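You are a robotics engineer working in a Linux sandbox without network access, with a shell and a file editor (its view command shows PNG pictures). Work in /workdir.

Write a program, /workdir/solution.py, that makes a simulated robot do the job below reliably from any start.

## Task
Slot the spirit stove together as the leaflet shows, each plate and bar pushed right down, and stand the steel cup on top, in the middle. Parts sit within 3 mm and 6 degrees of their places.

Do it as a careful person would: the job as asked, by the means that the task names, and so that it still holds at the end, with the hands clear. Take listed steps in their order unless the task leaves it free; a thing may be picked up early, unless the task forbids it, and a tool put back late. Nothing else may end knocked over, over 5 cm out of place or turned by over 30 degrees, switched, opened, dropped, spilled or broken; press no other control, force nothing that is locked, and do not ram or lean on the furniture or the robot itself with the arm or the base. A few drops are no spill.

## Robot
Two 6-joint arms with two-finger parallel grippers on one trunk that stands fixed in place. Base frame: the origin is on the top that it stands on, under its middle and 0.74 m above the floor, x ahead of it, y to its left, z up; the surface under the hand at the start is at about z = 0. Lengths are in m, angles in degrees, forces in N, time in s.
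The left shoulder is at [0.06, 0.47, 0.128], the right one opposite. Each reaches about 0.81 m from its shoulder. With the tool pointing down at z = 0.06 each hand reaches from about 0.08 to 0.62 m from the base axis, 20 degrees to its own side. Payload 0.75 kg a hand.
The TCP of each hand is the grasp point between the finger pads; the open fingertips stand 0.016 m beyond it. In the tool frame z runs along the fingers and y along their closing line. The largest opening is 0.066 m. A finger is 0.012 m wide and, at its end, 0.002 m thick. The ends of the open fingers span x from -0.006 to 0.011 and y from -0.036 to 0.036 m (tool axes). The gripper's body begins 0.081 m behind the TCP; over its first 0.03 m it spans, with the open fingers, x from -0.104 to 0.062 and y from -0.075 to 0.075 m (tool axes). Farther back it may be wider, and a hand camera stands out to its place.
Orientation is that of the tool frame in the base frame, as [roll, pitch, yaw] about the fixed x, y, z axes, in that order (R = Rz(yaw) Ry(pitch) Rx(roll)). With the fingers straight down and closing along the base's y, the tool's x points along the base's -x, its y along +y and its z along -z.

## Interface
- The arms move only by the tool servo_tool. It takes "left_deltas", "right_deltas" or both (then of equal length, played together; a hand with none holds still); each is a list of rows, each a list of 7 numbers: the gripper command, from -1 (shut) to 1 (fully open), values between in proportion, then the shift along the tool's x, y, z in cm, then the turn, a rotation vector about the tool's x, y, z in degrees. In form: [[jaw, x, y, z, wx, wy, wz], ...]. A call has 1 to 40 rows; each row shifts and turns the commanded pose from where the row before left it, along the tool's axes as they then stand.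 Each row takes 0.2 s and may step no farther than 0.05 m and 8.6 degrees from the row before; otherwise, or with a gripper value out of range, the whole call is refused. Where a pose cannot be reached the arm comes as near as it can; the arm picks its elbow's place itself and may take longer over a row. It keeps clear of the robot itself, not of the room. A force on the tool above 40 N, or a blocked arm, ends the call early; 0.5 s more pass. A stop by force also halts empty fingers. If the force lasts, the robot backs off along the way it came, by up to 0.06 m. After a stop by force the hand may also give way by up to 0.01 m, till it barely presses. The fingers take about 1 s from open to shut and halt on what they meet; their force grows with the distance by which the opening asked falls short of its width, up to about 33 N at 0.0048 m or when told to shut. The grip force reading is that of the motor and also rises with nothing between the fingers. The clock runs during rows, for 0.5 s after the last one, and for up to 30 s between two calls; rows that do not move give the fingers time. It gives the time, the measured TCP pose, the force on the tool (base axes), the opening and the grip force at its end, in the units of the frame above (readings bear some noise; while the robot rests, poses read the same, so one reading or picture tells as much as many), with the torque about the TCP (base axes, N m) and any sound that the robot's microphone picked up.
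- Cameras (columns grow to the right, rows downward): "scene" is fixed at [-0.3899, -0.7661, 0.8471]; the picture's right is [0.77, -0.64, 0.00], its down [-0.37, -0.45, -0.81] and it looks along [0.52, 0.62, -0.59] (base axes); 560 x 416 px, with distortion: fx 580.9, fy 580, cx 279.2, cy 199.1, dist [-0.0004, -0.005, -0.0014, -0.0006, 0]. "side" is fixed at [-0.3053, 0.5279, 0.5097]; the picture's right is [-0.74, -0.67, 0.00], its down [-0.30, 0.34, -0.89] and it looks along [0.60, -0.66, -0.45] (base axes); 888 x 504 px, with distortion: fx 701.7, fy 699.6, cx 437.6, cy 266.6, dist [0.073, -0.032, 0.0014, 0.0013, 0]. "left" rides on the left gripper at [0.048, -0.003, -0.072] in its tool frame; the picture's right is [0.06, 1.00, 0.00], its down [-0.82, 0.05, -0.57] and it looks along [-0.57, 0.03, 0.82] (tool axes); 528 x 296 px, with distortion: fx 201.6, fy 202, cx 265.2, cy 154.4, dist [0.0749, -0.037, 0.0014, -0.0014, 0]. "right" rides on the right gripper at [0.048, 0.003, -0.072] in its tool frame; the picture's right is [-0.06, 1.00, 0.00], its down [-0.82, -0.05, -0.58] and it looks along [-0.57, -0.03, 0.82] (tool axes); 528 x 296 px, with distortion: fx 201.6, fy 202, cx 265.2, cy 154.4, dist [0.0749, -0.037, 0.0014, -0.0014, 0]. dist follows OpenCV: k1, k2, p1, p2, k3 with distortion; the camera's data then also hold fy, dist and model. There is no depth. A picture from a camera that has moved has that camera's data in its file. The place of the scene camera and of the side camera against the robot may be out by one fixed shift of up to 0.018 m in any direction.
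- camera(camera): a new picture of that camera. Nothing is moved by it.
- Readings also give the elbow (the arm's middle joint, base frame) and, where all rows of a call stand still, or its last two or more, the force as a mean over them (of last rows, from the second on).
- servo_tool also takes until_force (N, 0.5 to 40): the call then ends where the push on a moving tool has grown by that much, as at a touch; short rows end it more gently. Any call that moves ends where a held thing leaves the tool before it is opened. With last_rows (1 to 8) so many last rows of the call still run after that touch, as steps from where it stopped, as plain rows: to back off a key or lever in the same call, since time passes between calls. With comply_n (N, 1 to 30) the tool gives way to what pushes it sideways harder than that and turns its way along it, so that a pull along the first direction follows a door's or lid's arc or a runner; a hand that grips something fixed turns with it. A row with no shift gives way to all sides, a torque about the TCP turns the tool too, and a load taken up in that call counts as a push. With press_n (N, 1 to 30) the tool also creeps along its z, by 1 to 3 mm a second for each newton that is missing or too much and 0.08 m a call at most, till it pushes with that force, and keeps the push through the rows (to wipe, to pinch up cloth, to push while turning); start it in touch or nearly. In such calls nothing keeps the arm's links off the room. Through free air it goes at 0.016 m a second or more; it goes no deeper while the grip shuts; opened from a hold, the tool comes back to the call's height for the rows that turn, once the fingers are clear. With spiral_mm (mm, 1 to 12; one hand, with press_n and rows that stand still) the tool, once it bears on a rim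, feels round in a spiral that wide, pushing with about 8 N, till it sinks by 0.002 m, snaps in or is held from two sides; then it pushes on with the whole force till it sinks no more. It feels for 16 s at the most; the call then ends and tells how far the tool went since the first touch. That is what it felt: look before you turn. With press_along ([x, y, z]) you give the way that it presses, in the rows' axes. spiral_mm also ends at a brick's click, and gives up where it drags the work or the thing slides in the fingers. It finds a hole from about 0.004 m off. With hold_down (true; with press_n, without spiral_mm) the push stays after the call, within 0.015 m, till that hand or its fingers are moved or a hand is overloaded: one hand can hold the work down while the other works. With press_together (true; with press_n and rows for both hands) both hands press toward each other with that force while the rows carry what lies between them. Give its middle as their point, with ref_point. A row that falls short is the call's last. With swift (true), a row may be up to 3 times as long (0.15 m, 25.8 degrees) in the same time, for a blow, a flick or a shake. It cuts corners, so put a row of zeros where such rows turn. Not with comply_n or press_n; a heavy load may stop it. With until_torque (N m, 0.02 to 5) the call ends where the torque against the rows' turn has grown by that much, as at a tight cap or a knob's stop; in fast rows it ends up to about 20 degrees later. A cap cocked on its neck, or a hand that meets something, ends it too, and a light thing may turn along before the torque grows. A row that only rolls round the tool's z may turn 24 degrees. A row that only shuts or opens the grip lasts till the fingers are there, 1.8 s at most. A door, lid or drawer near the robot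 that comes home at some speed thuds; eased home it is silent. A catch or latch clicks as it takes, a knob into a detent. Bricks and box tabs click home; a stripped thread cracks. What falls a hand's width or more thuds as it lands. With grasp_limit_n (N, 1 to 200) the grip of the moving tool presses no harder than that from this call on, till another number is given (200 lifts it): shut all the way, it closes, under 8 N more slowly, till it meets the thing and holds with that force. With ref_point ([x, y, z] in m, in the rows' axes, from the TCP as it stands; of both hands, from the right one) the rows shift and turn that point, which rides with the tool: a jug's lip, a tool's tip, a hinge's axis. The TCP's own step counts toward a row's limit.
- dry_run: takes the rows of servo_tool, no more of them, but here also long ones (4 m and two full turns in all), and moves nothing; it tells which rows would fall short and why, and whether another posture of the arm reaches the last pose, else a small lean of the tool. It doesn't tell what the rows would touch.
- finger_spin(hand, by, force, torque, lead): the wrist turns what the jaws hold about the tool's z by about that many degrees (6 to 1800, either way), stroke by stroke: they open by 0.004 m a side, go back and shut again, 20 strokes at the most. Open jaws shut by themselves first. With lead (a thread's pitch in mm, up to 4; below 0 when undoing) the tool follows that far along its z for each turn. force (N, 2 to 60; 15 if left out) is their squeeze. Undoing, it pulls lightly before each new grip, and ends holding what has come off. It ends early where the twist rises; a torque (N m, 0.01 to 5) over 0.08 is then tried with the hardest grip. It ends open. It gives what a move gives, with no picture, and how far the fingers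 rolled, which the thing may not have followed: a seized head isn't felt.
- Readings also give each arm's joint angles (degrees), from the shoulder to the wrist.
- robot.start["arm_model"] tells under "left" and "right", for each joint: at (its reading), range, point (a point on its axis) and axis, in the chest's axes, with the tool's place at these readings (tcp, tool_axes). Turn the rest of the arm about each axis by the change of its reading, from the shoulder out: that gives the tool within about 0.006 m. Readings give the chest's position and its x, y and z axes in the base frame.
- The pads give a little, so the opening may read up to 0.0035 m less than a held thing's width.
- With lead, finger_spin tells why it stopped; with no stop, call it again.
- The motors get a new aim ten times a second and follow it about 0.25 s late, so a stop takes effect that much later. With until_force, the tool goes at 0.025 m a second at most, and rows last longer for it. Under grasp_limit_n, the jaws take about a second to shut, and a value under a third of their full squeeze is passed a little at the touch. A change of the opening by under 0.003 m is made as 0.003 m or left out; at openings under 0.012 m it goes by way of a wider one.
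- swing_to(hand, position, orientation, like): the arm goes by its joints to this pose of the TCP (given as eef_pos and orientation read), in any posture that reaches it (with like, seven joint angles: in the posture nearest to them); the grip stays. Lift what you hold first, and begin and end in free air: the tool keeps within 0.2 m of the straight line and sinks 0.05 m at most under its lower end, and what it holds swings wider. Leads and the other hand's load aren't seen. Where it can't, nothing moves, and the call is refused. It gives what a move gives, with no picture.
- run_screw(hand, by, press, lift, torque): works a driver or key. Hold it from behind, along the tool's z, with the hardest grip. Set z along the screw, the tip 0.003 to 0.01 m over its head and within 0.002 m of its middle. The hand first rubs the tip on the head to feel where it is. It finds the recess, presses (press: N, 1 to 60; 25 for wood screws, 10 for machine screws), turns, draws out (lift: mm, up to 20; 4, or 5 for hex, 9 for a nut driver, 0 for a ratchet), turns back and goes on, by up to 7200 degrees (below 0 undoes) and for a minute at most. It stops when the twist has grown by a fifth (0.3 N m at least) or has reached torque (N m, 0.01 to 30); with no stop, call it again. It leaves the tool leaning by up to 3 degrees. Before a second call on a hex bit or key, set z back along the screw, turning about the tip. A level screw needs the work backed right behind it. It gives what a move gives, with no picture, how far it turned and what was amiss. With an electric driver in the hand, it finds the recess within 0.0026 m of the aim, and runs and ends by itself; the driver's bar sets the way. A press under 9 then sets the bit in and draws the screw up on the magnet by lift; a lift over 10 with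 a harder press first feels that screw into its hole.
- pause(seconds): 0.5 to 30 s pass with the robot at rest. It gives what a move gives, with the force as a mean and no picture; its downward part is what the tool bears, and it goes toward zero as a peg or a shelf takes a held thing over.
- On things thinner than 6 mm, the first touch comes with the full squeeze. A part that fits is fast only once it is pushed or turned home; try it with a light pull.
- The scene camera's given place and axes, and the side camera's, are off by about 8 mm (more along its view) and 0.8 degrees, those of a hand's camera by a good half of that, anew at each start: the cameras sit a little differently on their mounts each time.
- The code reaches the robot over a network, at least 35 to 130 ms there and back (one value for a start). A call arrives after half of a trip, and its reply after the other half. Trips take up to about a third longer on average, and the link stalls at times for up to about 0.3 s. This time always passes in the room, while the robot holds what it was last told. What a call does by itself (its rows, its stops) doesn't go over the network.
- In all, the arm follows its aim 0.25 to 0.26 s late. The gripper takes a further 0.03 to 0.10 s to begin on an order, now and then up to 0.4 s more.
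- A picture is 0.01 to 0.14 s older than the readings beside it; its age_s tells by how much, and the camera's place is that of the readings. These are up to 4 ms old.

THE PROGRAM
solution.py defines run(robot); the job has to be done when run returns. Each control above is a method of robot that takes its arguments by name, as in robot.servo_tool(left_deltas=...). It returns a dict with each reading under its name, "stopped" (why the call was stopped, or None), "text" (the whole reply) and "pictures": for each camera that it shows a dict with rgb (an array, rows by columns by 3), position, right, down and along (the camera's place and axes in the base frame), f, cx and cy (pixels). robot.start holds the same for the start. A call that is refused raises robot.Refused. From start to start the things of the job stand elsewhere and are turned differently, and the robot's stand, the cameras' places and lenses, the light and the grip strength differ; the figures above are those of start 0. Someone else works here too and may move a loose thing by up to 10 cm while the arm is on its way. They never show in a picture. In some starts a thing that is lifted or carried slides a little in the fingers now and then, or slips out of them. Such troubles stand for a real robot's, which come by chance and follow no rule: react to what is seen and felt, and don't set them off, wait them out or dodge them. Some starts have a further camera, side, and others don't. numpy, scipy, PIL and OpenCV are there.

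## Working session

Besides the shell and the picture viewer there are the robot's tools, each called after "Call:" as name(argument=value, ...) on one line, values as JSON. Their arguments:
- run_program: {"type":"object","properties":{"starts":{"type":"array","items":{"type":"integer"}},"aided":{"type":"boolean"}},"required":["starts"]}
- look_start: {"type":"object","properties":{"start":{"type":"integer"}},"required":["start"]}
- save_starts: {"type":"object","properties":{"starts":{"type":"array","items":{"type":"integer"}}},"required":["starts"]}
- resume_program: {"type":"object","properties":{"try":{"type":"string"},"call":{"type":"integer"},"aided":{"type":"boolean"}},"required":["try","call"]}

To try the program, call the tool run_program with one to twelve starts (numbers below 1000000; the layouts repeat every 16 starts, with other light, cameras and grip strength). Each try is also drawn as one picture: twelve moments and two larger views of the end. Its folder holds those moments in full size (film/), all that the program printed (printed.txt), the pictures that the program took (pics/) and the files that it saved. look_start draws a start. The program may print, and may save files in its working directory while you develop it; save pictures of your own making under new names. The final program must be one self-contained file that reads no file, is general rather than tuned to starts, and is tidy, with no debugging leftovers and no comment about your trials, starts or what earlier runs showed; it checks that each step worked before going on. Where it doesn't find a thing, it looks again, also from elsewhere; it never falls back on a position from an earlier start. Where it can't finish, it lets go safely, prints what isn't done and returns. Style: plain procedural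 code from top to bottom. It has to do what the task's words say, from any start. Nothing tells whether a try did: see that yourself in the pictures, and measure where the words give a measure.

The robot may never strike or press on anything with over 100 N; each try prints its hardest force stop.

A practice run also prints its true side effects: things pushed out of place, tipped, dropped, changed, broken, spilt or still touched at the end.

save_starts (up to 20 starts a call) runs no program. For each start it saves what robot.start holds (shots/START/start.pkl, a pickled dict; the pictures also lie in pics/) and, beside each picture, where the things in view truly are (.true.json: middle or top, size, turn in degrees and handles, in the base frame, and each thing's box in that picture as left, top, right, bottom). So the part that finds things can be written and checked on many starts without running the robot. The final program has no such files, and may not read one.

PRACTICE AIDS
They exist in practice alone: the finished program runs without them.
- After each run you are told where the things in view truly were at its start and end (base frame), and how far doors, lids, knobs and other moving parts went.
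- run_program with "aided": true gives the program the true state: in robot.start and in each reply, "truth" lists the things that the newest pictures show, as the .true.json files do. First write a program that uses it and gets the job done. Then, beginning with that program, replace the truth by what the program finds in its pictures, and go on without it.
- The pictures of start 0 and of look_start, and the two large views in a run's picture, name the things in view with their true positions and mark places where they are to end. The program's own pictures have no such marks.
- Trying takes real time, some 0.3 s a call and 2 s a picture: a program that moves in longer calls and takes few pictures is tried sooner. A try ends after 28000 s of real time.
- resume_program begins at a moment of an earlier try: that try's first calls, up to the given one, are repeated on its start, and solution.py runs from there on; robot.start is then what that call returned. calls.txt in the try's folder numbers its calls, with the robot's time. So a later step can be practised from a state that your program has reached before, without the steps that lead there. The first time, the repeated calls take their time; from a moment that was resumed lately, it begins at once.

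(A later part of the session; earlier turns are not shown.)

View /workdir/v/scene0.png

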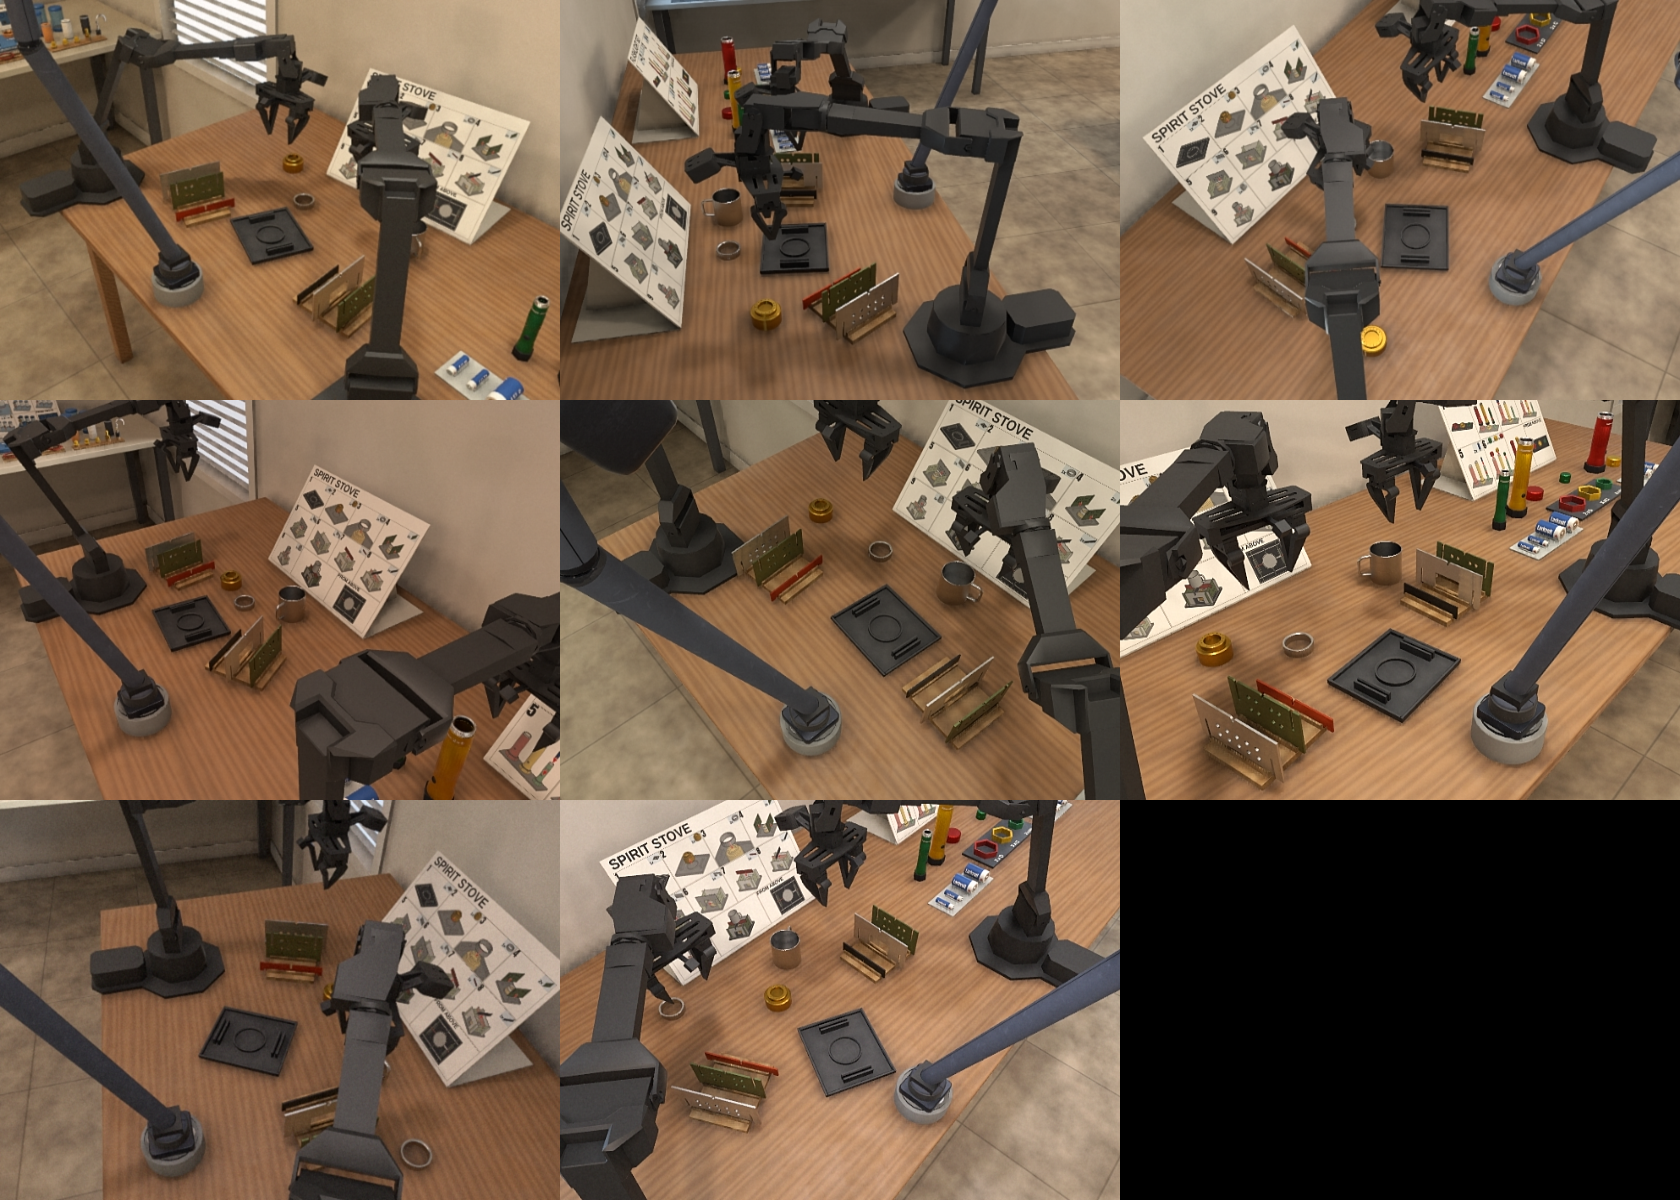

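View /workdir/v/side0.png

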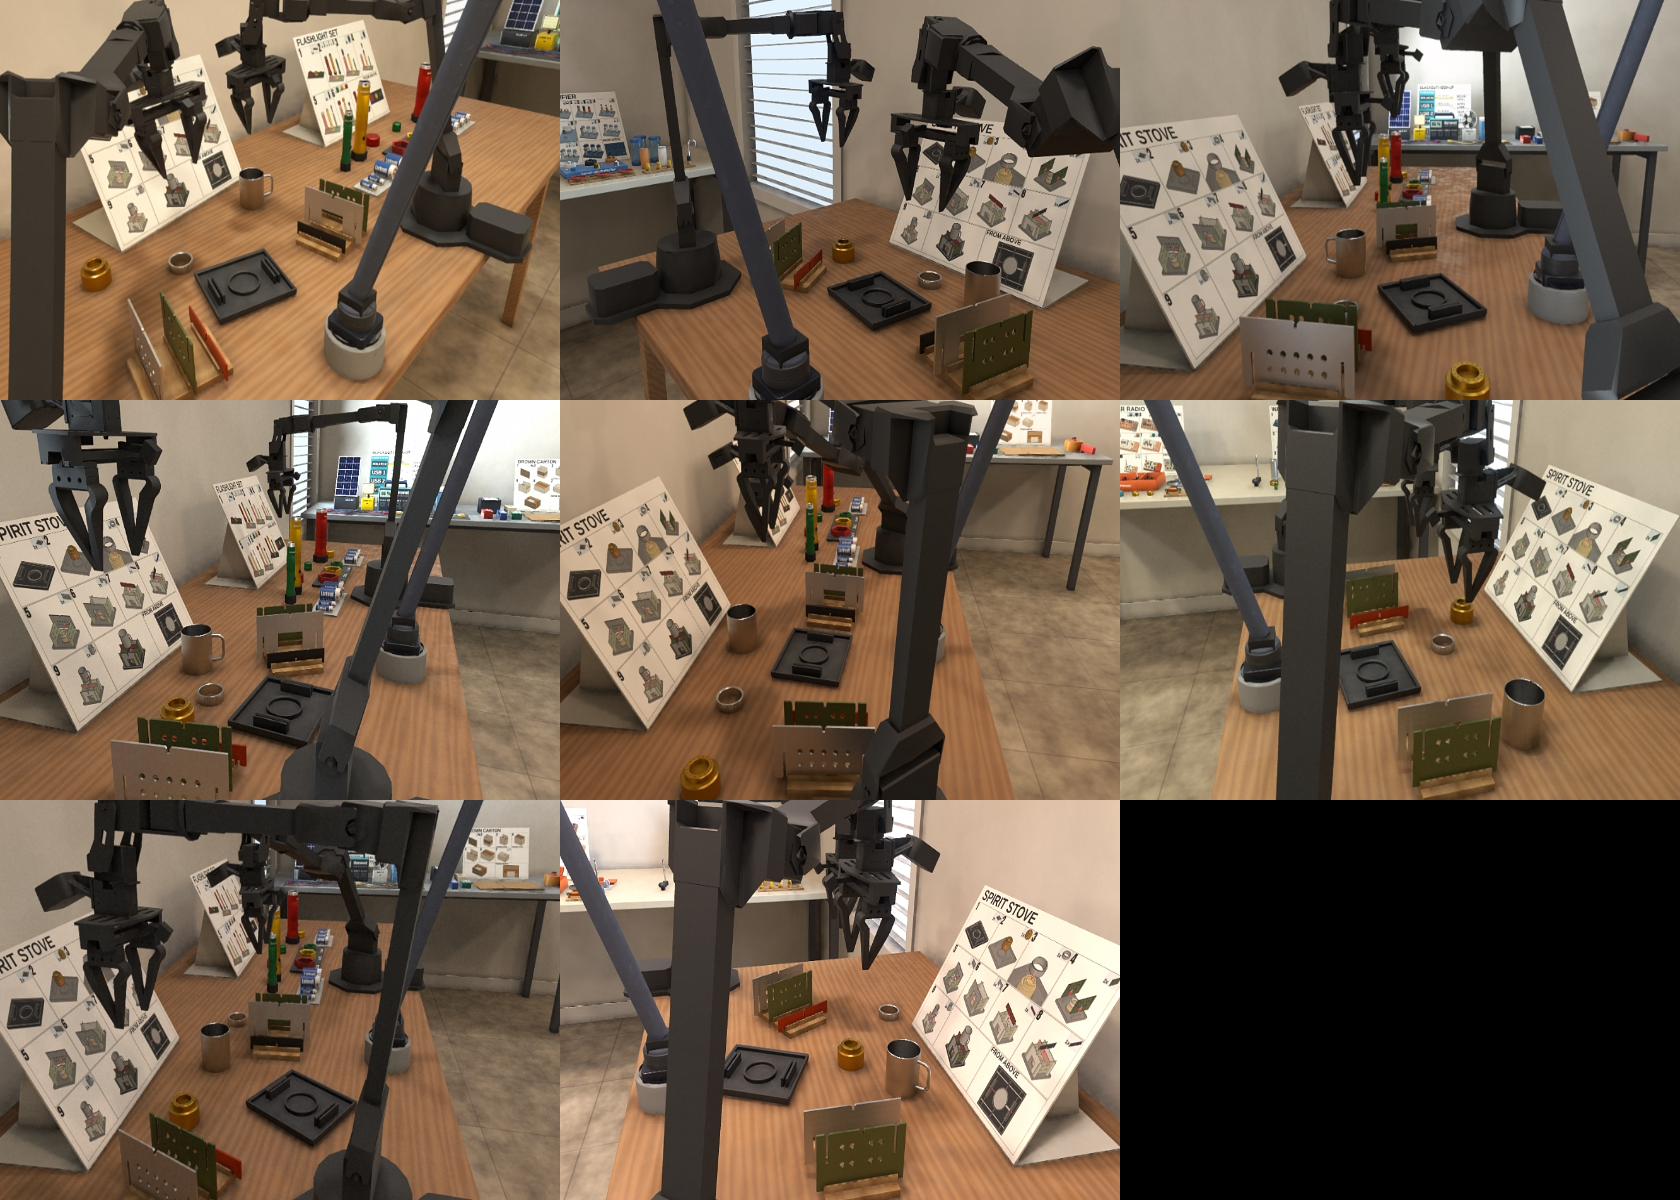

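Call:
look_start(start=3)

```text
time: 0.0
left_eef_pos: [0.3207, 0.4807, 0.2818]
left_orientation: [179.9, -0.5, -179.9]
left_force: [-0.7, 0.1, -0.5]
left_wrist_torque: [-0.03, -0.04, 0.0]
left_width: 0.0659
left_gripper_force: 0.1
left_joint angles: [-2.3, -17.4, 0.0, 97.9, -0.1, 100.0, -2.3]
left_elbow: [0.0269, 0.4688, 0.4321]
right_eef_pos: [0.3958, -0.4707, 0.2047]
right_orientation: [-179.9, -0.6, -179.9]
right_force: [-0.1, 0.4, -0.7]
right_wrist_torque: [0.02, 0.0, 0.0]
right_width: 0.0659
right_gripper_force: 0.1
right_joint angles: [-0.1, -3.9, 0.0, 99.0, -0.1, 85.5, -0.2]
right_elbow: [0.0989, -0.4701, 0.4309]
chest position: [-0.0001, -0.0001, 0.1281]
chest axes: [[1.0, 0.0, 0.0], [0.0, 1.0, 0.0], [0.0, 0.0, 1.0]]
pictures: runs/002_start3/pics/000_scene.png, runs/002_start3/pics/000_right.png, runs/002_start3/pics/000_left.png, runs/002_start3/pics/000_side.png
```

```bash
cd /workdir; python3 -c "
import cv2,numpy as np
im=cv2.imread('shots/7/pics/000_side.png')
cv2.imwrite('v/a.png',cv2.resize(im[90:480,540:888],None,fx=3,fy=3,interpolation=cv2.INTER_CUBIC))
"
```

```text
(no output)
```

View /workdir/v/a.png

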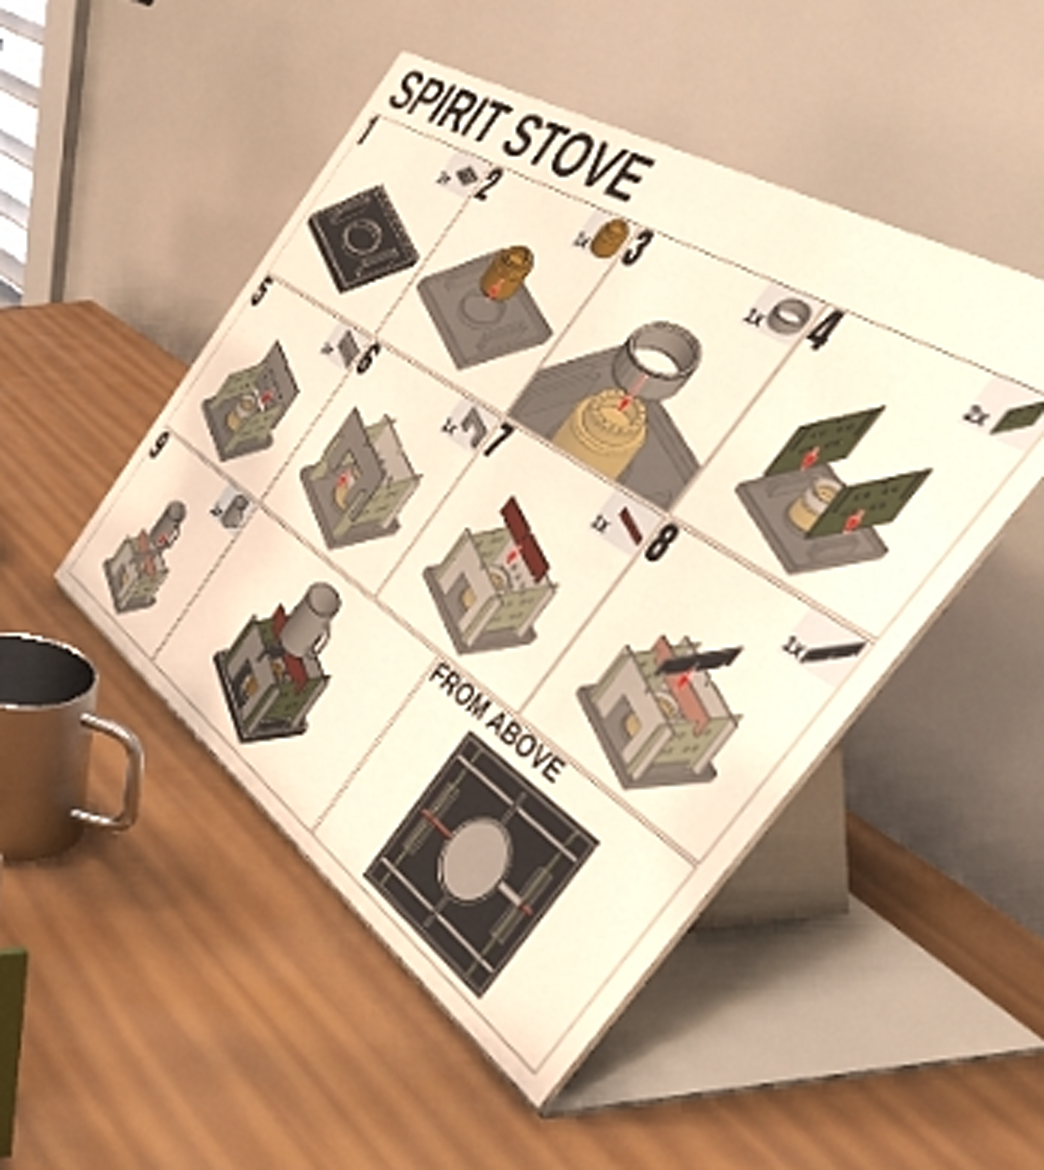

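View /workdir/runs/002_start3/pics/000_side.png

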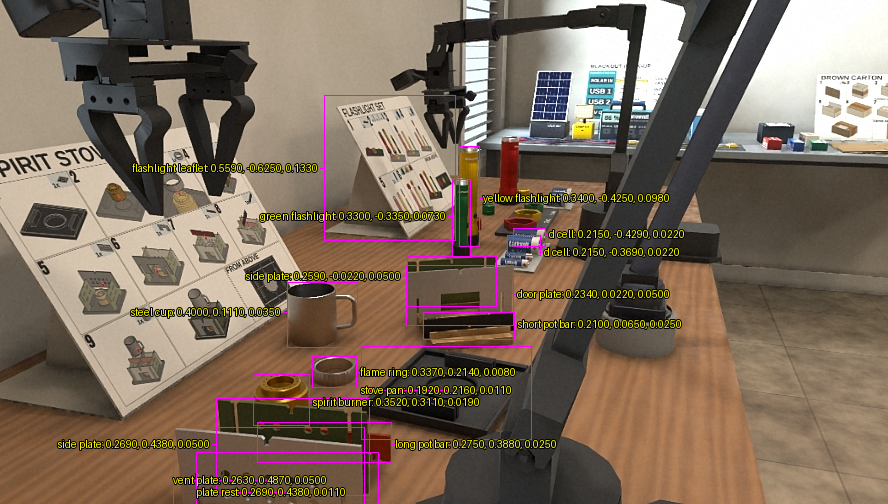

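```bash
cd /workdir; mkdir -p dev; cat > dev/base0.py <<'EOF'
import numpy as np, pickle, time
from scipy.spatial.transform import Rotation as Rot
np.set_printoptions(precision=4, suppress=True, linewidth=150)
LOG=[]
S={}
def pose(r,h):
    return np.array(r[h+'_eef_pos'],float), Rot.from_euler('xyz',r[h+'_orientation'],degrees=True).as_matrix()
def down(yaw,pitch=0,roll=0):
    # yaw 0: tool x along -x ; pitch>0 swings the fingers toward tool -x (forward)
    return Rot.from_euler('z',yaw,degrees=True).as_matrix()@np.diag([-1.,1,-1])@Rot.from_euler('yx',[-pitch,roll],degrees=True).as_matrix()
def rows_to(p0,R0,p1,R1,jaw,step=0.03,ang=7):
    rv=Rot.from_matrix(R0.T@R1).as_rotvec()
    n=max(1,int(np.ceil(max(np.linalg.norm(p1-p0)/step,np.degrees(np.linalg.norm(rv))/ang))))
    rows=[];R=R0
    for i in range(n):
        rows.append([jaw]+list(100*R.T@(p1-p0)/n)+list(np.degrees(rv)/n))
        R=R@Rot.from_rotvec(rv/n).as_matrix()
    return [[float(x) for x in r] for r in rows]
def init(robot):
    S['robot']=robot;S['r']=robot.start
    for h in('left','right'):
        S[h]=pose(robot.start,h);S[h+'jaw']=1.0
def strip(r):
    return {k:v for k,v in r.items() if k!='pictures'}
def servo(h,rows,**kw):
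    r=S['robot'].servo_tool(**{h+'_deltas':rows},**kw);S['r']=r
    return r
def go(h,p,R,jaw=None,step=0.03,ang=7,**kw):
    if jaw is not None:S[h+'jaw']=jaw
    p=np.array(p,float)
    rows=rows_to(*S[h],p,R,S[h+'jaw'],step,ang)
    for i in range(0,len(rows),40): r=servo(h,rows[i:i+40],**kw)
    S[h]=(p,R)
    pm,Rm=pose(r,h)
    print('go',h,p,'err mm',1000*(pm-p),'rot',np.degrees(Rot.from_matrix(Rm@R.T).as_rotvec()).round(1),'F',r[h+'_force'],'w',r[h+'_width'],r['stopped'],'t',r['time'],'pics',list(r.get('pictures',{})))
    return r
def snap(c,tag=''):
    r=S['robot'].camera(camera=c)
    LOG.append(dict(tag=tag,cam=c,pic=r['pictures'][c],r=strip(r),last=strip(S['r'])))
    return r
def save():
    pickle.dump(LOG,open('log.pkl','wb'))
EOF
cat > dev/e1.py <<'EOF'
def run(robot):
    init(robot)
    T={}
    for t in robot.start['truth']:
        T.setdefault(t['name'],[]).append(t)
    print(robot.start['truth'][0])
    for i in range(3):
        r=servo('left',[[1,0,0,0,0,0,0]]);print(r['left_eef_pos'],r['left_orientation'])
    print(r['text']); print(r.keys())
    try:
        go('right',[0.3,-0.35,0.25],down(0))
        r=snap('scene');print(r['text'],r.keys())
        # leaflet
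        for y in (0.07,-0.03,-0.13):
            for z,x in ((0.24,0.55),(0.17,0.51),(0.10,0.47)):
                go('left',[x,y,z],down(0,20));snap('left','leaf')
        go('left',[0.4,0.0,0.2],down(0))
        for z in (0.2,0.12,0.06):
            go('left',[0.25,0.016,z],down(-19,0));snap('left','pan')
        for x,z in ((0.2,0.12),(0.17,0.08)):
            go('left',[x,0.016,z],down(-19,0));snap('left','pan')
        go('left',[0.25,0.016,0.12],down(-19,-30));snap('left','pan')
        go('left',[0.25,0.016,0.07],down(-19,-30));snap('left','pan')
        go('left',[0.25,0.016,0.07],down(-109,0));snap('left','pan')
        go('left',[0.25,0.016,0.2],down(-19,0))
        go('left',[0.193,0.217,0.2],down(-15,0));snap('left','rack')
        go('left',[0.193,0.217,0.12],down(-15,0));snap('left','rack')
        go('left',[0.18,0.14,0.14],down(75,0));snap('left','rack')
        go('left',[0.18,0.12,0.08],down(75,20));snap('left','rack')
        go('left',[0.18,0.14,0.2],down(0,0))
    finally:
        save()
EOF
cat dev/base0.py dev/e1.py > solution.py
```

```text
(no output)
```

Call:
run_program(starts=[0], aided=true)

```text
start 0: the program ran to its end; ended at 40 s after 50 calls; force stops 0; side effects: none; picture: runs/003_start0/film.png
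truly, at the start (base frame, m): stove pan middle [0.25, 0.016, 0.011], turned -109.0 degrees; side plate middle [0.193, 0.217, 0.05], turned -15.0 degrees; side plate middle [0.221, -0.285, 0.05], turned 6.0 degrees; door plate middle [0.215, -0.235, 0.05], turned 6.0 degrees; vent plate middle [0.206, 0.266, 0.05], turned -15.0 degrees; long pot bar middle [0.18, 0.169, 0.025], turned -15.0 degrees; short pot bar middle [0.21, -0.185, 0.025], turned 6.0 degrees; spirit burner middle [0.483, 0.207, 0.019], turned -16.0 degrees; flame ring middle [0.394, 0.064, 0.008], turned -155.0 degrees; steel cup middle [0.448, -0.224, 0.035], turned -120.0 degrees; plate rest middle [0.215, -0.235, 0.011], turned -84.0 degrees; plate rest middle [0.193, 0.217, 0.011], turned -105.0 degrees; stove leaflet middle [0.645, -0.074, 0.133], turned -84.0 degrees; penlight cell middle [0.265, -0.48, 0.012], turned -90.0 degrees; green flashlight middle [0.38, -0.535, 0.073], turned -81.0 degrees; penlight cell middle [0.265, -0.52, 0.012], turned -90.0 degrees
truly, at the end (base frame, m): stove pan middle [0.233, 0.056, 0.011], turned -123.0 degrees; side plate middle [0.194, 0.242, 0.05], turned -10.0 degrees; side plate middle [0.221, -0.285, 0.05], turned 6.0 degrees; door plate middle [0.215, -0.235, 0.05], turned 6.0 degrees; vent plate middle [0.203, 0.291, 0.05], turned -10.0 degrees; long pot bar middle [0.184, 0.19, 0.025], turned -10.0 degrees; short pot bar middle [0.21, -0.185, 0.025], turned 6.0 degrees; spirit burner middle [0.483, 0.207, 0.019], turned -16.0 degrees; flame ring middle [0.394, 0.064, 0.008], turned -155.0 degrees; steel cup middle [0.448, -0.224, 0.035], turned -120.0 degrees; penlight cell middle [0.265, -0.48, 0.012], turned -90.0 degrees; green flashlight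 middle [0.38, -0.535, 0.073], turned -81.0 degrees; plate rest middle [0.215, -0.235, 0.011], turned -84.0 degrees; penlight cell middle [0.265, -0.52, 0.012], turned -90.0 degrees; d cell middle [0.265, -0.569, 0.022], turned -90.0 degrees; battery rest middle [0.265, -0.56, 0.004], turned -90.0 degrees
3  0.17] err mm [-158.    44.1  -65. ] rot [ 1.5 11.1 -0. ] F [13.1, -24.0, 2.1] w 0.066 None t 11.6 pics []
go left [ 0.47 -0.03  0.1 ] err mm [-169.6   46.5  -56.4] rot [ 1.6 10.9  0. ] F [9.5, -19.6, -2.2] w 0.066 None t 12.8 pics []
go left [ 0.55 -0.13  0.24] err mm [-195.7   89.5 -117.8] rot [ 0.4 10.2  0. ] F [-7.4, 13.6, -1.7] w 0.066 None t 14.3 pics []
go left [ 0.51 -0.13  0.17] err mm [-206.8   93.7 -126.6] rot [ 2.4 11.1  0. ] F [10.3, -23.2, -2.7] w 0.066 None t 15.6 pics []
go left [ 0.47 -0.13  0.1 ] err mm [-201.9   89.4  -78.7] rot [-1.2  8.3 -0.2] F [9.6, -12.4, 19.7] w 0.066 None t 16.8 pics []
go left [0.4 0.  0.2] err mm [-197.8   87.7  -98.6] rot [0.7 9.9 0.1] F [5.7, -14.0, -0.6] w 0.066 None t 18.6 pics []
go left [0.25  0.016 0.2  ] err mm [-192.2   89.6  -68.3] rot [1.  9.5 0.3] F [1.7, -15.0, 2.1] w 0.066 None t 20.4 pics []
go left [0.25  0.016 0.12 ] err mm [-208.2   87.5  -53.5] rot [-0.7  9.5  0.2] F [1.1, -2.3, 5.0] w 0.066 None t 21.7 pics []
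go left [0.25  0.016 0.06 ] err mm [-215.5   87.3  -49.5] rot [-0.8  9.5  0.2] F [4.5, -1.0, 26.1] w 0.066 None t 22.7 pics []
go left [0.2   0.016 0.12 ] err mm [-206.3   96.3  -63.3] rot [1.3 9.5 0.2] F [0.5, 1.9, -8.9] w 0.066 None t 23.9 pics []
go left [0.17  0.016 0.08 ] err mm [-212.2   88.9  -41.3] rot [-0.8  9.5 -0.3] F [1.3, -3.3, 5.6] w 0.066 None t 25.0 pics []
go left [0.25  0.016 0.12 ] err mm [-209.5   92.6  -58.7] rot [-0.3  9.  -0.3] F [-3.4, 12.9, 1.0] w 0.066 None t 26.6 pics []
go left [0.25  0.016 0.07 ] err mm [-216.8   88.   -51.6] rot [-0.7  9.1 -0.4] F [2.1, -2.7, 4.1] w 0.066 None t 27.6 pics []
go left [0.25  0.016 0.07 ] err mm [-218.2   92.4  -57.2] rot [33.1 20.9 75.2] F [-1.0, 8.4, 2.3] w 0.066 None t 28.9 pics []
go left [0.25  0.016 0.2  ] err mm [-147.3   65.1  -95.4] rot [34.3 20.7 74.6] F [-1.3, 2.0, -7.4] w 0.066 None t 32.2 pics []
go left [0.193 0.217 0.2  ] err mm [-251.9 -161.4   14.6] rot [33.5 19.8 75.2] F [-0.3, 4.8, -7.4] w 0.066 None t 34.2 pics []
go left [0.193 0.217 0.12 ] err mm [-252.1 -161.5   95.1] rot [33.5 19.9 75.1] F [0.3, 4.7, -7.2] w 0.066 None t 35.0 pics []
go left [0.18 0.14 0.14] err mm [-224.9  -87.    79. ] rot [14.1 33.   7.5] F [-1.1, 15.9, -6.7] w 0.066 None t 36.4 pics []
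go left [0.18 0.12 0.08] err mm [-224.8  -67.2  139.1] rot [-5.  36.3 13.6] F [-0.5, 16.0, -6.1] w 0.066 None t 37.3 pics []
go left [0.18 0.14 0.2 ] err mm [-160.5  -52.4  108.8] rot [-4.  36.2 14.6] F [2.0, -14.6, 8.2] w 0.066 None t 40.3 pics []
```

```bash
cd /workdir; head -c 4500 runs/003_start0/printed.txt; ls runs/003_start0 runs/003_start0/pics | head -50; head -20 runs/003_start0/calls.txt
```

```text
{'name': 'stove pan', 'centre': [0.25, 0.016, 0.011], 'size': [0.163, 0.142, 0.022], 'yaw': -109.0, 'tilt': 0, 'foot_top_z': [0.0, 0.022]}
[0.3446, 0.0809, 0.2109] [179.5, -0.4, 179.9]
[0.3446, 0.081, 0.2108] [179.4, -0.5, 179.9]
[0.3446, 0.081, 0.2107] [179.4, -0.5, 179.9]
time: 2.3
left_eef_pos: [0.3446, 0.081, 0.2107]
left_orientation: [179.4, -0.5, 179.9]
left_force: [4.7, -6.7, 3.3]
left_mean force: [4.57, -6.62, 4.33]
left_wrist_torque: [0.17, 0.06, 0.0]
left_width: 0.066
left_gripper_force: 0.0
left_joint angles: [53.8, 26.6, 0.0, 55.6, 0.1, 98.6, 53.7]
left_elbow: [0.1712, 0.3192, 0.37]
right_eef_pos: [0.3806, -0.171, 0.2121]
right_orientation: [-179.4, -0.8, -179.9]
right_force: [-6.4, -6.3, -4.6]
right_mean force: [-6.89, -5.8, -5.85]
right_wrist_torque: [0.14, -0.26, -0.03]
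right_width: 0.066
right_gripper_force: 0.0
right_joint angles: [42.9, 16.5, 0.0, 71.0, 0.1, 93.5, 42.8]
right_elbow: [0.1641, -0.3729, 0.3988]
left joints allow a turn about the tool's z of: [220.0, -120.0]
chest position: [-0.0, 0.0001, 0.1278]
chest axes: [[1.0, 0.0, 0.0], [0.0, 1.0, 0.0], [0.0, 0.0, 1.0]]
dict_keys(['stopped', 'text', 'time', 'left_eef_pos', 'left_orientation', 'left_force', 'left_mean force', 'left_wrist_torque', 'left_width', 'left_gripper_force', 'left_joint angles', 'left_elbow', 'right_eef_pos', 'right_orientation', 'right_force', 'right_mean force', 'right_wrist_torque', 'right_width', 'right_gripper_force', 'right_joint angles', 'right_elbow', "left joints allow a turn about the tool's z of", 'chest position', 'chest axes', 'truth', 'pictures'])
go right [ 0.3  -0.35  0.25] err mm [ 1.6  3.  -0.1] rot [ 0.2 -0.1  0. ] F [10.6, 5.5, 5.4] w 0.066 None t 4.3 pics []
taken dict_keys(['stopped', 'text', 'taken', 'truth', 'pictures'])
go left [0.55 0.07 0.24] err mm [-108.5    2.8   -8.7] rot [-0.5  9.9 -0.3] F [-7.4, 7.4, -3.0] w 0.066 None t 5.7 pics []
go left [0.51 0.07 0.17] err mm [-116.4    5.7  -18.9] rot [ 1.2 11.4 -0.1] F [15.2, -18.7, 3.7] w 0.066 None t 7.1 pics []
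go left [0.47 0.07 0.1 ] err mm [-130.3    5.1   -8.5] rot [ 1.3 11.1  0. ] F [10.9, -17.5, -0.2] w 0.066 None t 8.4 pics []
go left [ 0.55 -0.03  0.24] err mm [-146.    43.   -53.1] rot [-0.9  9.6 -0.1] F [-1.3, 1.7, 1.5] w 0.066 None t 10.1 pics []
go left [ 0.51 -0.03  0.17] err mm [-158.    44.1  -65. ] rot [ 1.5 11.1 -0. ] F [13.1, -24.0, 2.1] w 0.066 None t 11.6 pics []
go left [ 0.47 -0.03  0.1 ] err mm [-169.6   46.5  -56.4] rot [ 1.6 10.9  0. ] F [9.5, -19.6, -2.2] w 0.066 None t 12.8 pics []
go left [ 0.55 -0.13  0.24] err mm [-195.7   89.5 -117.8] rot [ 0.4 10.2  0. ] F [-7.4, 13.6, -1.7] w 0.066 None t 14.3 pics []
go left [ 0.51 -0.13  0.17] err mm [-206.8   93.7 -126.6] rot [ 2.4 11.1  0. ] F [10.3, -23.2, -2.7] w 0.066 None t 15.6 pics []
go left [ 0.47 -0.13  0.1 ] err mm [-201.9   89.4  -78.7] rot [-1.2  8.3 -0.2] F [9.6, -12.4, 19.7] w 0.066 None t 16.8 pics []
go left [0.4 0.  0.2] err mm [-197.8   87.7  -98.6] rot [0.7 9.9 0.1] F [5.7, -14.0, -0.6] w 0.066 None t 18.6 pics []
go left [0.25  0.016 0.2  ] err mm [-192.2   89.6  -68.3] rot [1.  9.5 0.3] F [1.7, -15.0, 2.1] w 0.066 None t 20.4 pics []
go left [0.25  0.016 0.12 ] err mm [-208.2   87.5  -53.5] rot [-0.7  9.5  0.2] F [1.1, -2.3, 5.0] w 0.066 None t 21.7 pics []
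go left [0.25  0.016 0.06 ] err mm [-215.5   87.3  -49.5] rot [-0.8  9.5  0.2] F [4.5, -1.0, 26.1] w 0.066 None t 22.7 pics []
go left [0.2   0.016 0.12 ] err mm [-206.3   96.3  -63.3] rot [1.3 9.5 0.2] F [0.5, 1.9, -8.9] w 0.066 None t 23.9 pics []
go left [0.17  0.016 0.08 ] err mm [-212.2   88.9  -41.3] rot [-0.8  9.5 -0.3] F [1.3, -3.3, 5.6] w 0.066 None t 25.0 pics []
go left [0.25  0.016 0.12 ] err mm [-209.5   92.6  -58.7] rot [-0.3  9.  -0.3] F [-3.4, 12.9, 1.0] w 0.066 None t 26.6 pics []
go left [0.25  0.016 0.07 ] err mm [-216.8   88.   -51.6] rot [-0.7  9.1 -0.4] F [2.1, -2.7, 4.1] w 0.066 None t 27.6 pics []
go left [0.25  0.016 0.07 ] err mm [-218.2   92.4  -57.2] rot [33.1 20.9 75.2] F [-1.0, 8.4, 2.3] w 0.066 None t 28.9 pics []
go left [0.25  0.016 0.2  ] err mm [-147.3   65.1  -95.4] rot [34.3 20.7 74.6] F [-1.3, 2.0, -7.4] w 0.066 None t 32.2 pics []
go left [0.193 0.217 0.2  ] err mm [-251.9 -161.4   14.6] rot [33.5 19.8 75.2] F [-0.3, 4.8, -7.4] w 0.066 None t 34.2 pics []
go left [0.193 0.217 0.12 ] err mm [-252.1 -161.5   95.1] rot [33.5 19.9 75.1] F [0.3, 4.7, -7.2] w 0.066 None t 35.0 pics []
go left [0.18 0.14 0.14] err mm [-224.9  -87.    79. ] rot [14.1 33.   7.5] F [-1.1, 15.9,runs/003_start0:
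calls.txt
film
film.png
log.pkl
pics
printed.txt
solution.py

runs/003_start0/pics:
000_left.json
000_left.png
000_right.json
000_right.png
000_scene.json
000_scene.png
000_side.json
000_side.png
005_scene.json
005_scene.png
007_left.json
007_left.png
009_left.json
009_left.png
011_left.json
011_left.png
014_left.json
014_left.png
016_left.json
016_left.png
018_left.json
018_left.png
020_left.json
020_left.png
023_left.json
023_left.png
025_left.json
025_left.png
028_left.json
028_left.png
031_left.json
031_left.png
033_left.json
033_left.png
035_left.json
035_left.png
037_left.json
037_left.png
039_left.json
039_left.png
1 0.8 s servo_tool
2 1.5 s servo_tool
3 2.3 s servo_tool
4 4.3 s servo_tool
5 4.3 s camera
6 5.7 s servo_tool
7 5.8 s camera
8 7.1 s servo_tool
9 7.2 s camera
10 8.4 s servo_tool
11 8.4 s camera
12 10.1 s servo_tool
13 10.2 s camera
14 11.6 s servo_tool
15 11.7 s camera
16 12.8 s servo_tool
17 12.9 s camera
18 14.3 s servo_tool
19 14.3 s camera
20 15.6 s servo_tool
```

```bash
cd /workdir; cat > dev/e2.py <<'EOF'
def show(tag,r,h='left'):
    p,R=pose(r,h)
    print(tag,'p',p*1000,'rpy',r[h+'_orientation'],'F',r[h+'_force'],'T',r[h+'_wrist_torque'],'q',r[h+'_joint angles'],r['time'],r['stopped'])
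def run(robot):
    init(robot)
    h='left'
    show('start',robot.start)
    print(robot.dry_run(left_deltas=[[1,0,0,0,0,0,0]])['text'])
    print(robot.dry_run(left_deltas=[[1,-40,0,0,0,0,0]])['text'])
    r=servo(h,[[1,2,2,3,0,0,0]]*3);show('move 6,6,9',r)
    print(robot.dry_run(left_deltas=[[1,0,0,0,0,0,0]])['text'])
    for i in range(3):
        r=servo(h,[[1,0,0,0,0,0,0]]);show('zero',r)
    for ax,name in ((1,'x'),(2,'y'),(3,'z')):
        for sg in (1,-1):
            for i in range(6):
                row=[1,0,0,0,0,0,0];row[ax]=0.1*sg
                r=servo(h,[row]);show(name+str(sg),r)
    for ax,name in ((1,'x'),(2,'y'),(3,'z')):
        for sg in (1,-1,1,-1):
            row=[1,0,0,0,0,0,0];row[ax]=2*sg
            r=servo(h,[row]);show(name+str(20*sg),r)
    for ax,name in ((4,'wx'),(5,'wy'),(6,'wz')):
        for sg in (1,1,1,-1,-1,-1):
            row=[1,0,0,0,0,0,0];row[ax]=1*sg
            r=servo(h,[row]);show(name+str(sg),r)
    r=robot.pause(seconds=2);show('pause',r)
    r=robot.pause(seconds=5);show('pause',r)
    print(r['text'])
EOF
cat dev/base0.py dev/e2.py > solution.py
```

```text
(no output)
```

Call:
run_program(starts=[0])

```text
start 0: the program ran to its end; ended at 62 s after 75 calls; force stops 0; side effects: none; picture: runs/004_start0/film.png
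truly, at the start (base frame, m): stove pan middle [0.25, 0.016, 0.011], turned -109.0 degrees; side plate middle [0.193, 0.217, 0.05], turned -15.0 degrees; side plate middle [0.221, -0.285, 0.05], turned 6.0 degrees; door plate middle [0.215, -0.235, 0.05], turned 6.0 degrees; vent plate middle [0.206, 0.266, 0.05], turned -15.0 degrees; long pot bar middle [0.18, 0.169, 0.025], turned -15.0 degrees; short pot bar middle [0.21, -0.185, 0.025], turned 6.0 degrees; spirit burner middle [0.483, 0.207, 0.019], turned -16.0 degrees; flame ring middle [0.394, 0.064, 0.008], turned -155.0 degrees; steel cup middle [0.448, -0.224, 0.035], turned -120.0 degrees; plate rest middle [0.215, -0.235, 0.011], turned -84.0 degrees; plate rest middle [0.193, 0.217, 0.011], turned -105.0 degrees; stove leaflet middle [0.645, -0.074, 0.133], turned -84.0 degrees; penlight cell middle [0.265, -0.48, 0.012], turned -90.0 degrees; green flashlight middle [0.38, -0.535, 0.073], turned -81.0 degrees; penlight cell middle [0.265, -0.52, 0.012], turned -90.0 degrees
truly, at the end (base frame, m): stove pan middle [0.25, 0.016, 0.011], turned -109.0 degrees; side plate middle [0.193, 0.217, 0.05], turned -15.0 degrees; side plate middle [0.221, -0.285, 0.05], turned 6.0 degrees; door plate middle [0.215, -0.235, 0.05], turned 6.0 degrees; vent plate middle [0.206, 0.266, 0.05], turned -15.0 degrees; long pot bar middle [0.18, 0.169, 0.025], turned -15.0 degrees; short pot bar middle [0.21, -0.185, 0.025], turned 6.0 degrees; spirit burner middle [0.483, 0.207, 0.019], turned -16.0 degrees; flame ring middle [0.394, 0.064, 0.008], turned -155.0 degrees; steel cup middle [0.448, -0.224, 0.035], turned -120.0 degrees; plate rest middle [0.193, 0.217, 0.011], turned -105.0 degrees; plate rest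 middle [0.215, -0.235, 0.011], turned -84.0 degrees; stove leaflet middle [0.645, -0.074, 0.133], turned -84.0 degrees; penlight cell middle [0.265, -0.48, 0.012], turned -90.0 degrees; green flashlight middle [0.38, -0.535, 0.073], turned -81.0 degrees; penlight cell middle [0.265, -0.52, 0.012], turned -90.0 degrees
5.1] rpy [179.8, -2.8, 179.9] F [-8.7, 12.5, -2.8] T [-0.24, -0.31, 0.02] q [54.7, 10.6, 0.0, 96.3, 2.3, 75.0, 53.9] 47.3 None
wy-1 p [283.9 142.8 125.3] rpy [179.9, -2.4, 179.8] F [3.1, -3.2, 4.6] T [0.23, 0.29, -0.03] q [54.6, 10.8, 0.0, 96.1, 2.0, 74.7, 53.8] 48.1 None
wy-1 p [284.3 142.1 124.7] rpy [179.6, -1.6, 179.8] F [5.8, -5.9, 4.3] T [0.24, 0.27, -0.02] q [55.1, 10.8, 0.0, 96.2, 1.2, 74.3, 54.5] 48.8 None
wy-1 p [283.3 142.1 121.3] rpy [179.2, -0.8, 179.7] F [7.2, -10.3, 2.8] T [0.25, 0.3, 0.01] q [55.6, 10.8, 0.0, 96.8, 0.2, 73.6, 55.3] 49.6 None
wz1 p [283.3 142.2 121.2] rpy [179.2, -0.8, 179.1] F [5.1, -8.5, 1.9] T [0.17, 0.08, 0.03] q [55.6, 10.8, 0.0, 96.8, 0.2, 73.6, 54.7] 50.4 None
wz1 p [283.3 142.3 121.2] rpy [179.2, -0.8, 178.2] F [5.6, -8.2, 1.3] T [0.14, 0.1, 0.02] q [55.6, 10.8, 0.0, 96.8, 0.2, 73.6, 53.7] 51.1 None
wz1 p [283.2 142.4 121.2] rpy [179.2, -0.8, 177.2] F [5.5, -8.9, 1.5] T [0.14, 0.08, 0.06] q [55.6, 10.7, 0.0, 96.9, 0.2, 73.6, 52.8] 51.9 None
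wz-1 p [283.2 142.5 121.1] rpy [179.2, -0.8, 177.6] F [5.4, -6.3, 0.9] T [0.13, 0.08, -0.02] q [55.6, 10.7, 0.0, 96.9, 0.2, 73.5, 53.1] 52.6 None
wz-1 p [283.1 142.5 121.1] rpy [179.2, -0.8, 178.7] F [5.0, -5.9, 1.4] T [0.12, 0.05, -0.05] q [55.6, 10.7, 0.0, 96.9, 0.2, 73.5, 54.3] 53.4 None
wz-1 p [283.1 142.5 121.1] rpy [179.1, -0.8, 179.6] F [1.6, -1.1, -0.5] T [0.03, -0.02, -0.06] q [55.6, 10.7, 0.0, 96.9, 0.2, 73.5, 55.1] 54.2 None
pause p [283.1 142.5 121.3] rpy [179.2, -0.8, 179.6] F [2.5, -1.7, -1.2] T [0.04, 0.02, -0.05] q [55.6, 10.7, 0.0, 96.9, 0.2, 73.5, 55.1] 56.7 None
pause p [283.1 142.4 121.7] rpy [179.2, -0.7, 179.6] F [1.7, -1.9, -2.5] T [0.05, 0.01, -0.03] q [55.7, 10.6, 0.0, 96.9, 0.2, 73.5, 55.1] 62.3 None
time: 62.3
left_eef_pos: [0.2831, 0.1424, 0.1217]
left_orientation: [179.2, -0.7, 179.6]
left_force: [1.7, -1.9, -2.5]
left_mean force: [1.55, -1.87, -0.84]
left_wrist_torque: [0.05, 0.01, -0.03]
left_width: 0.066
left_gripper_force: 0.0
left_joint angles: [55.7, 10.6, 0.0, 96.9, 0.2, 73.5, 55.1]
left_elbow: [0.1238, 0.3759, 0.412]
right_eef_pos: [0.381, -0.1703, 0.2112]
right_orientation: [-179.4, -0.5, -179.8]
right_force: [1.2, 1.1, 1.3]
right_mean force: [0.92, 0.6, 0.36]
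right_wrist_torque: [-0.01, 0.07, -0.01]
right_width: 0.066
right_gripper_force: 0.0
right_joint angles: [43.1, 16.5, 0.0, 71.3, 0.0, 93.1, 42.8]
right_elbow: [0.1641, -0.3729, 0.3988]
chest position: [-0.0, 0.0001, 0.1278]
chest axes: [[1.0, 0.0, 0.0], [0.0, 1.0, 0.0], [0.0, 0.0, 1.0]]
```

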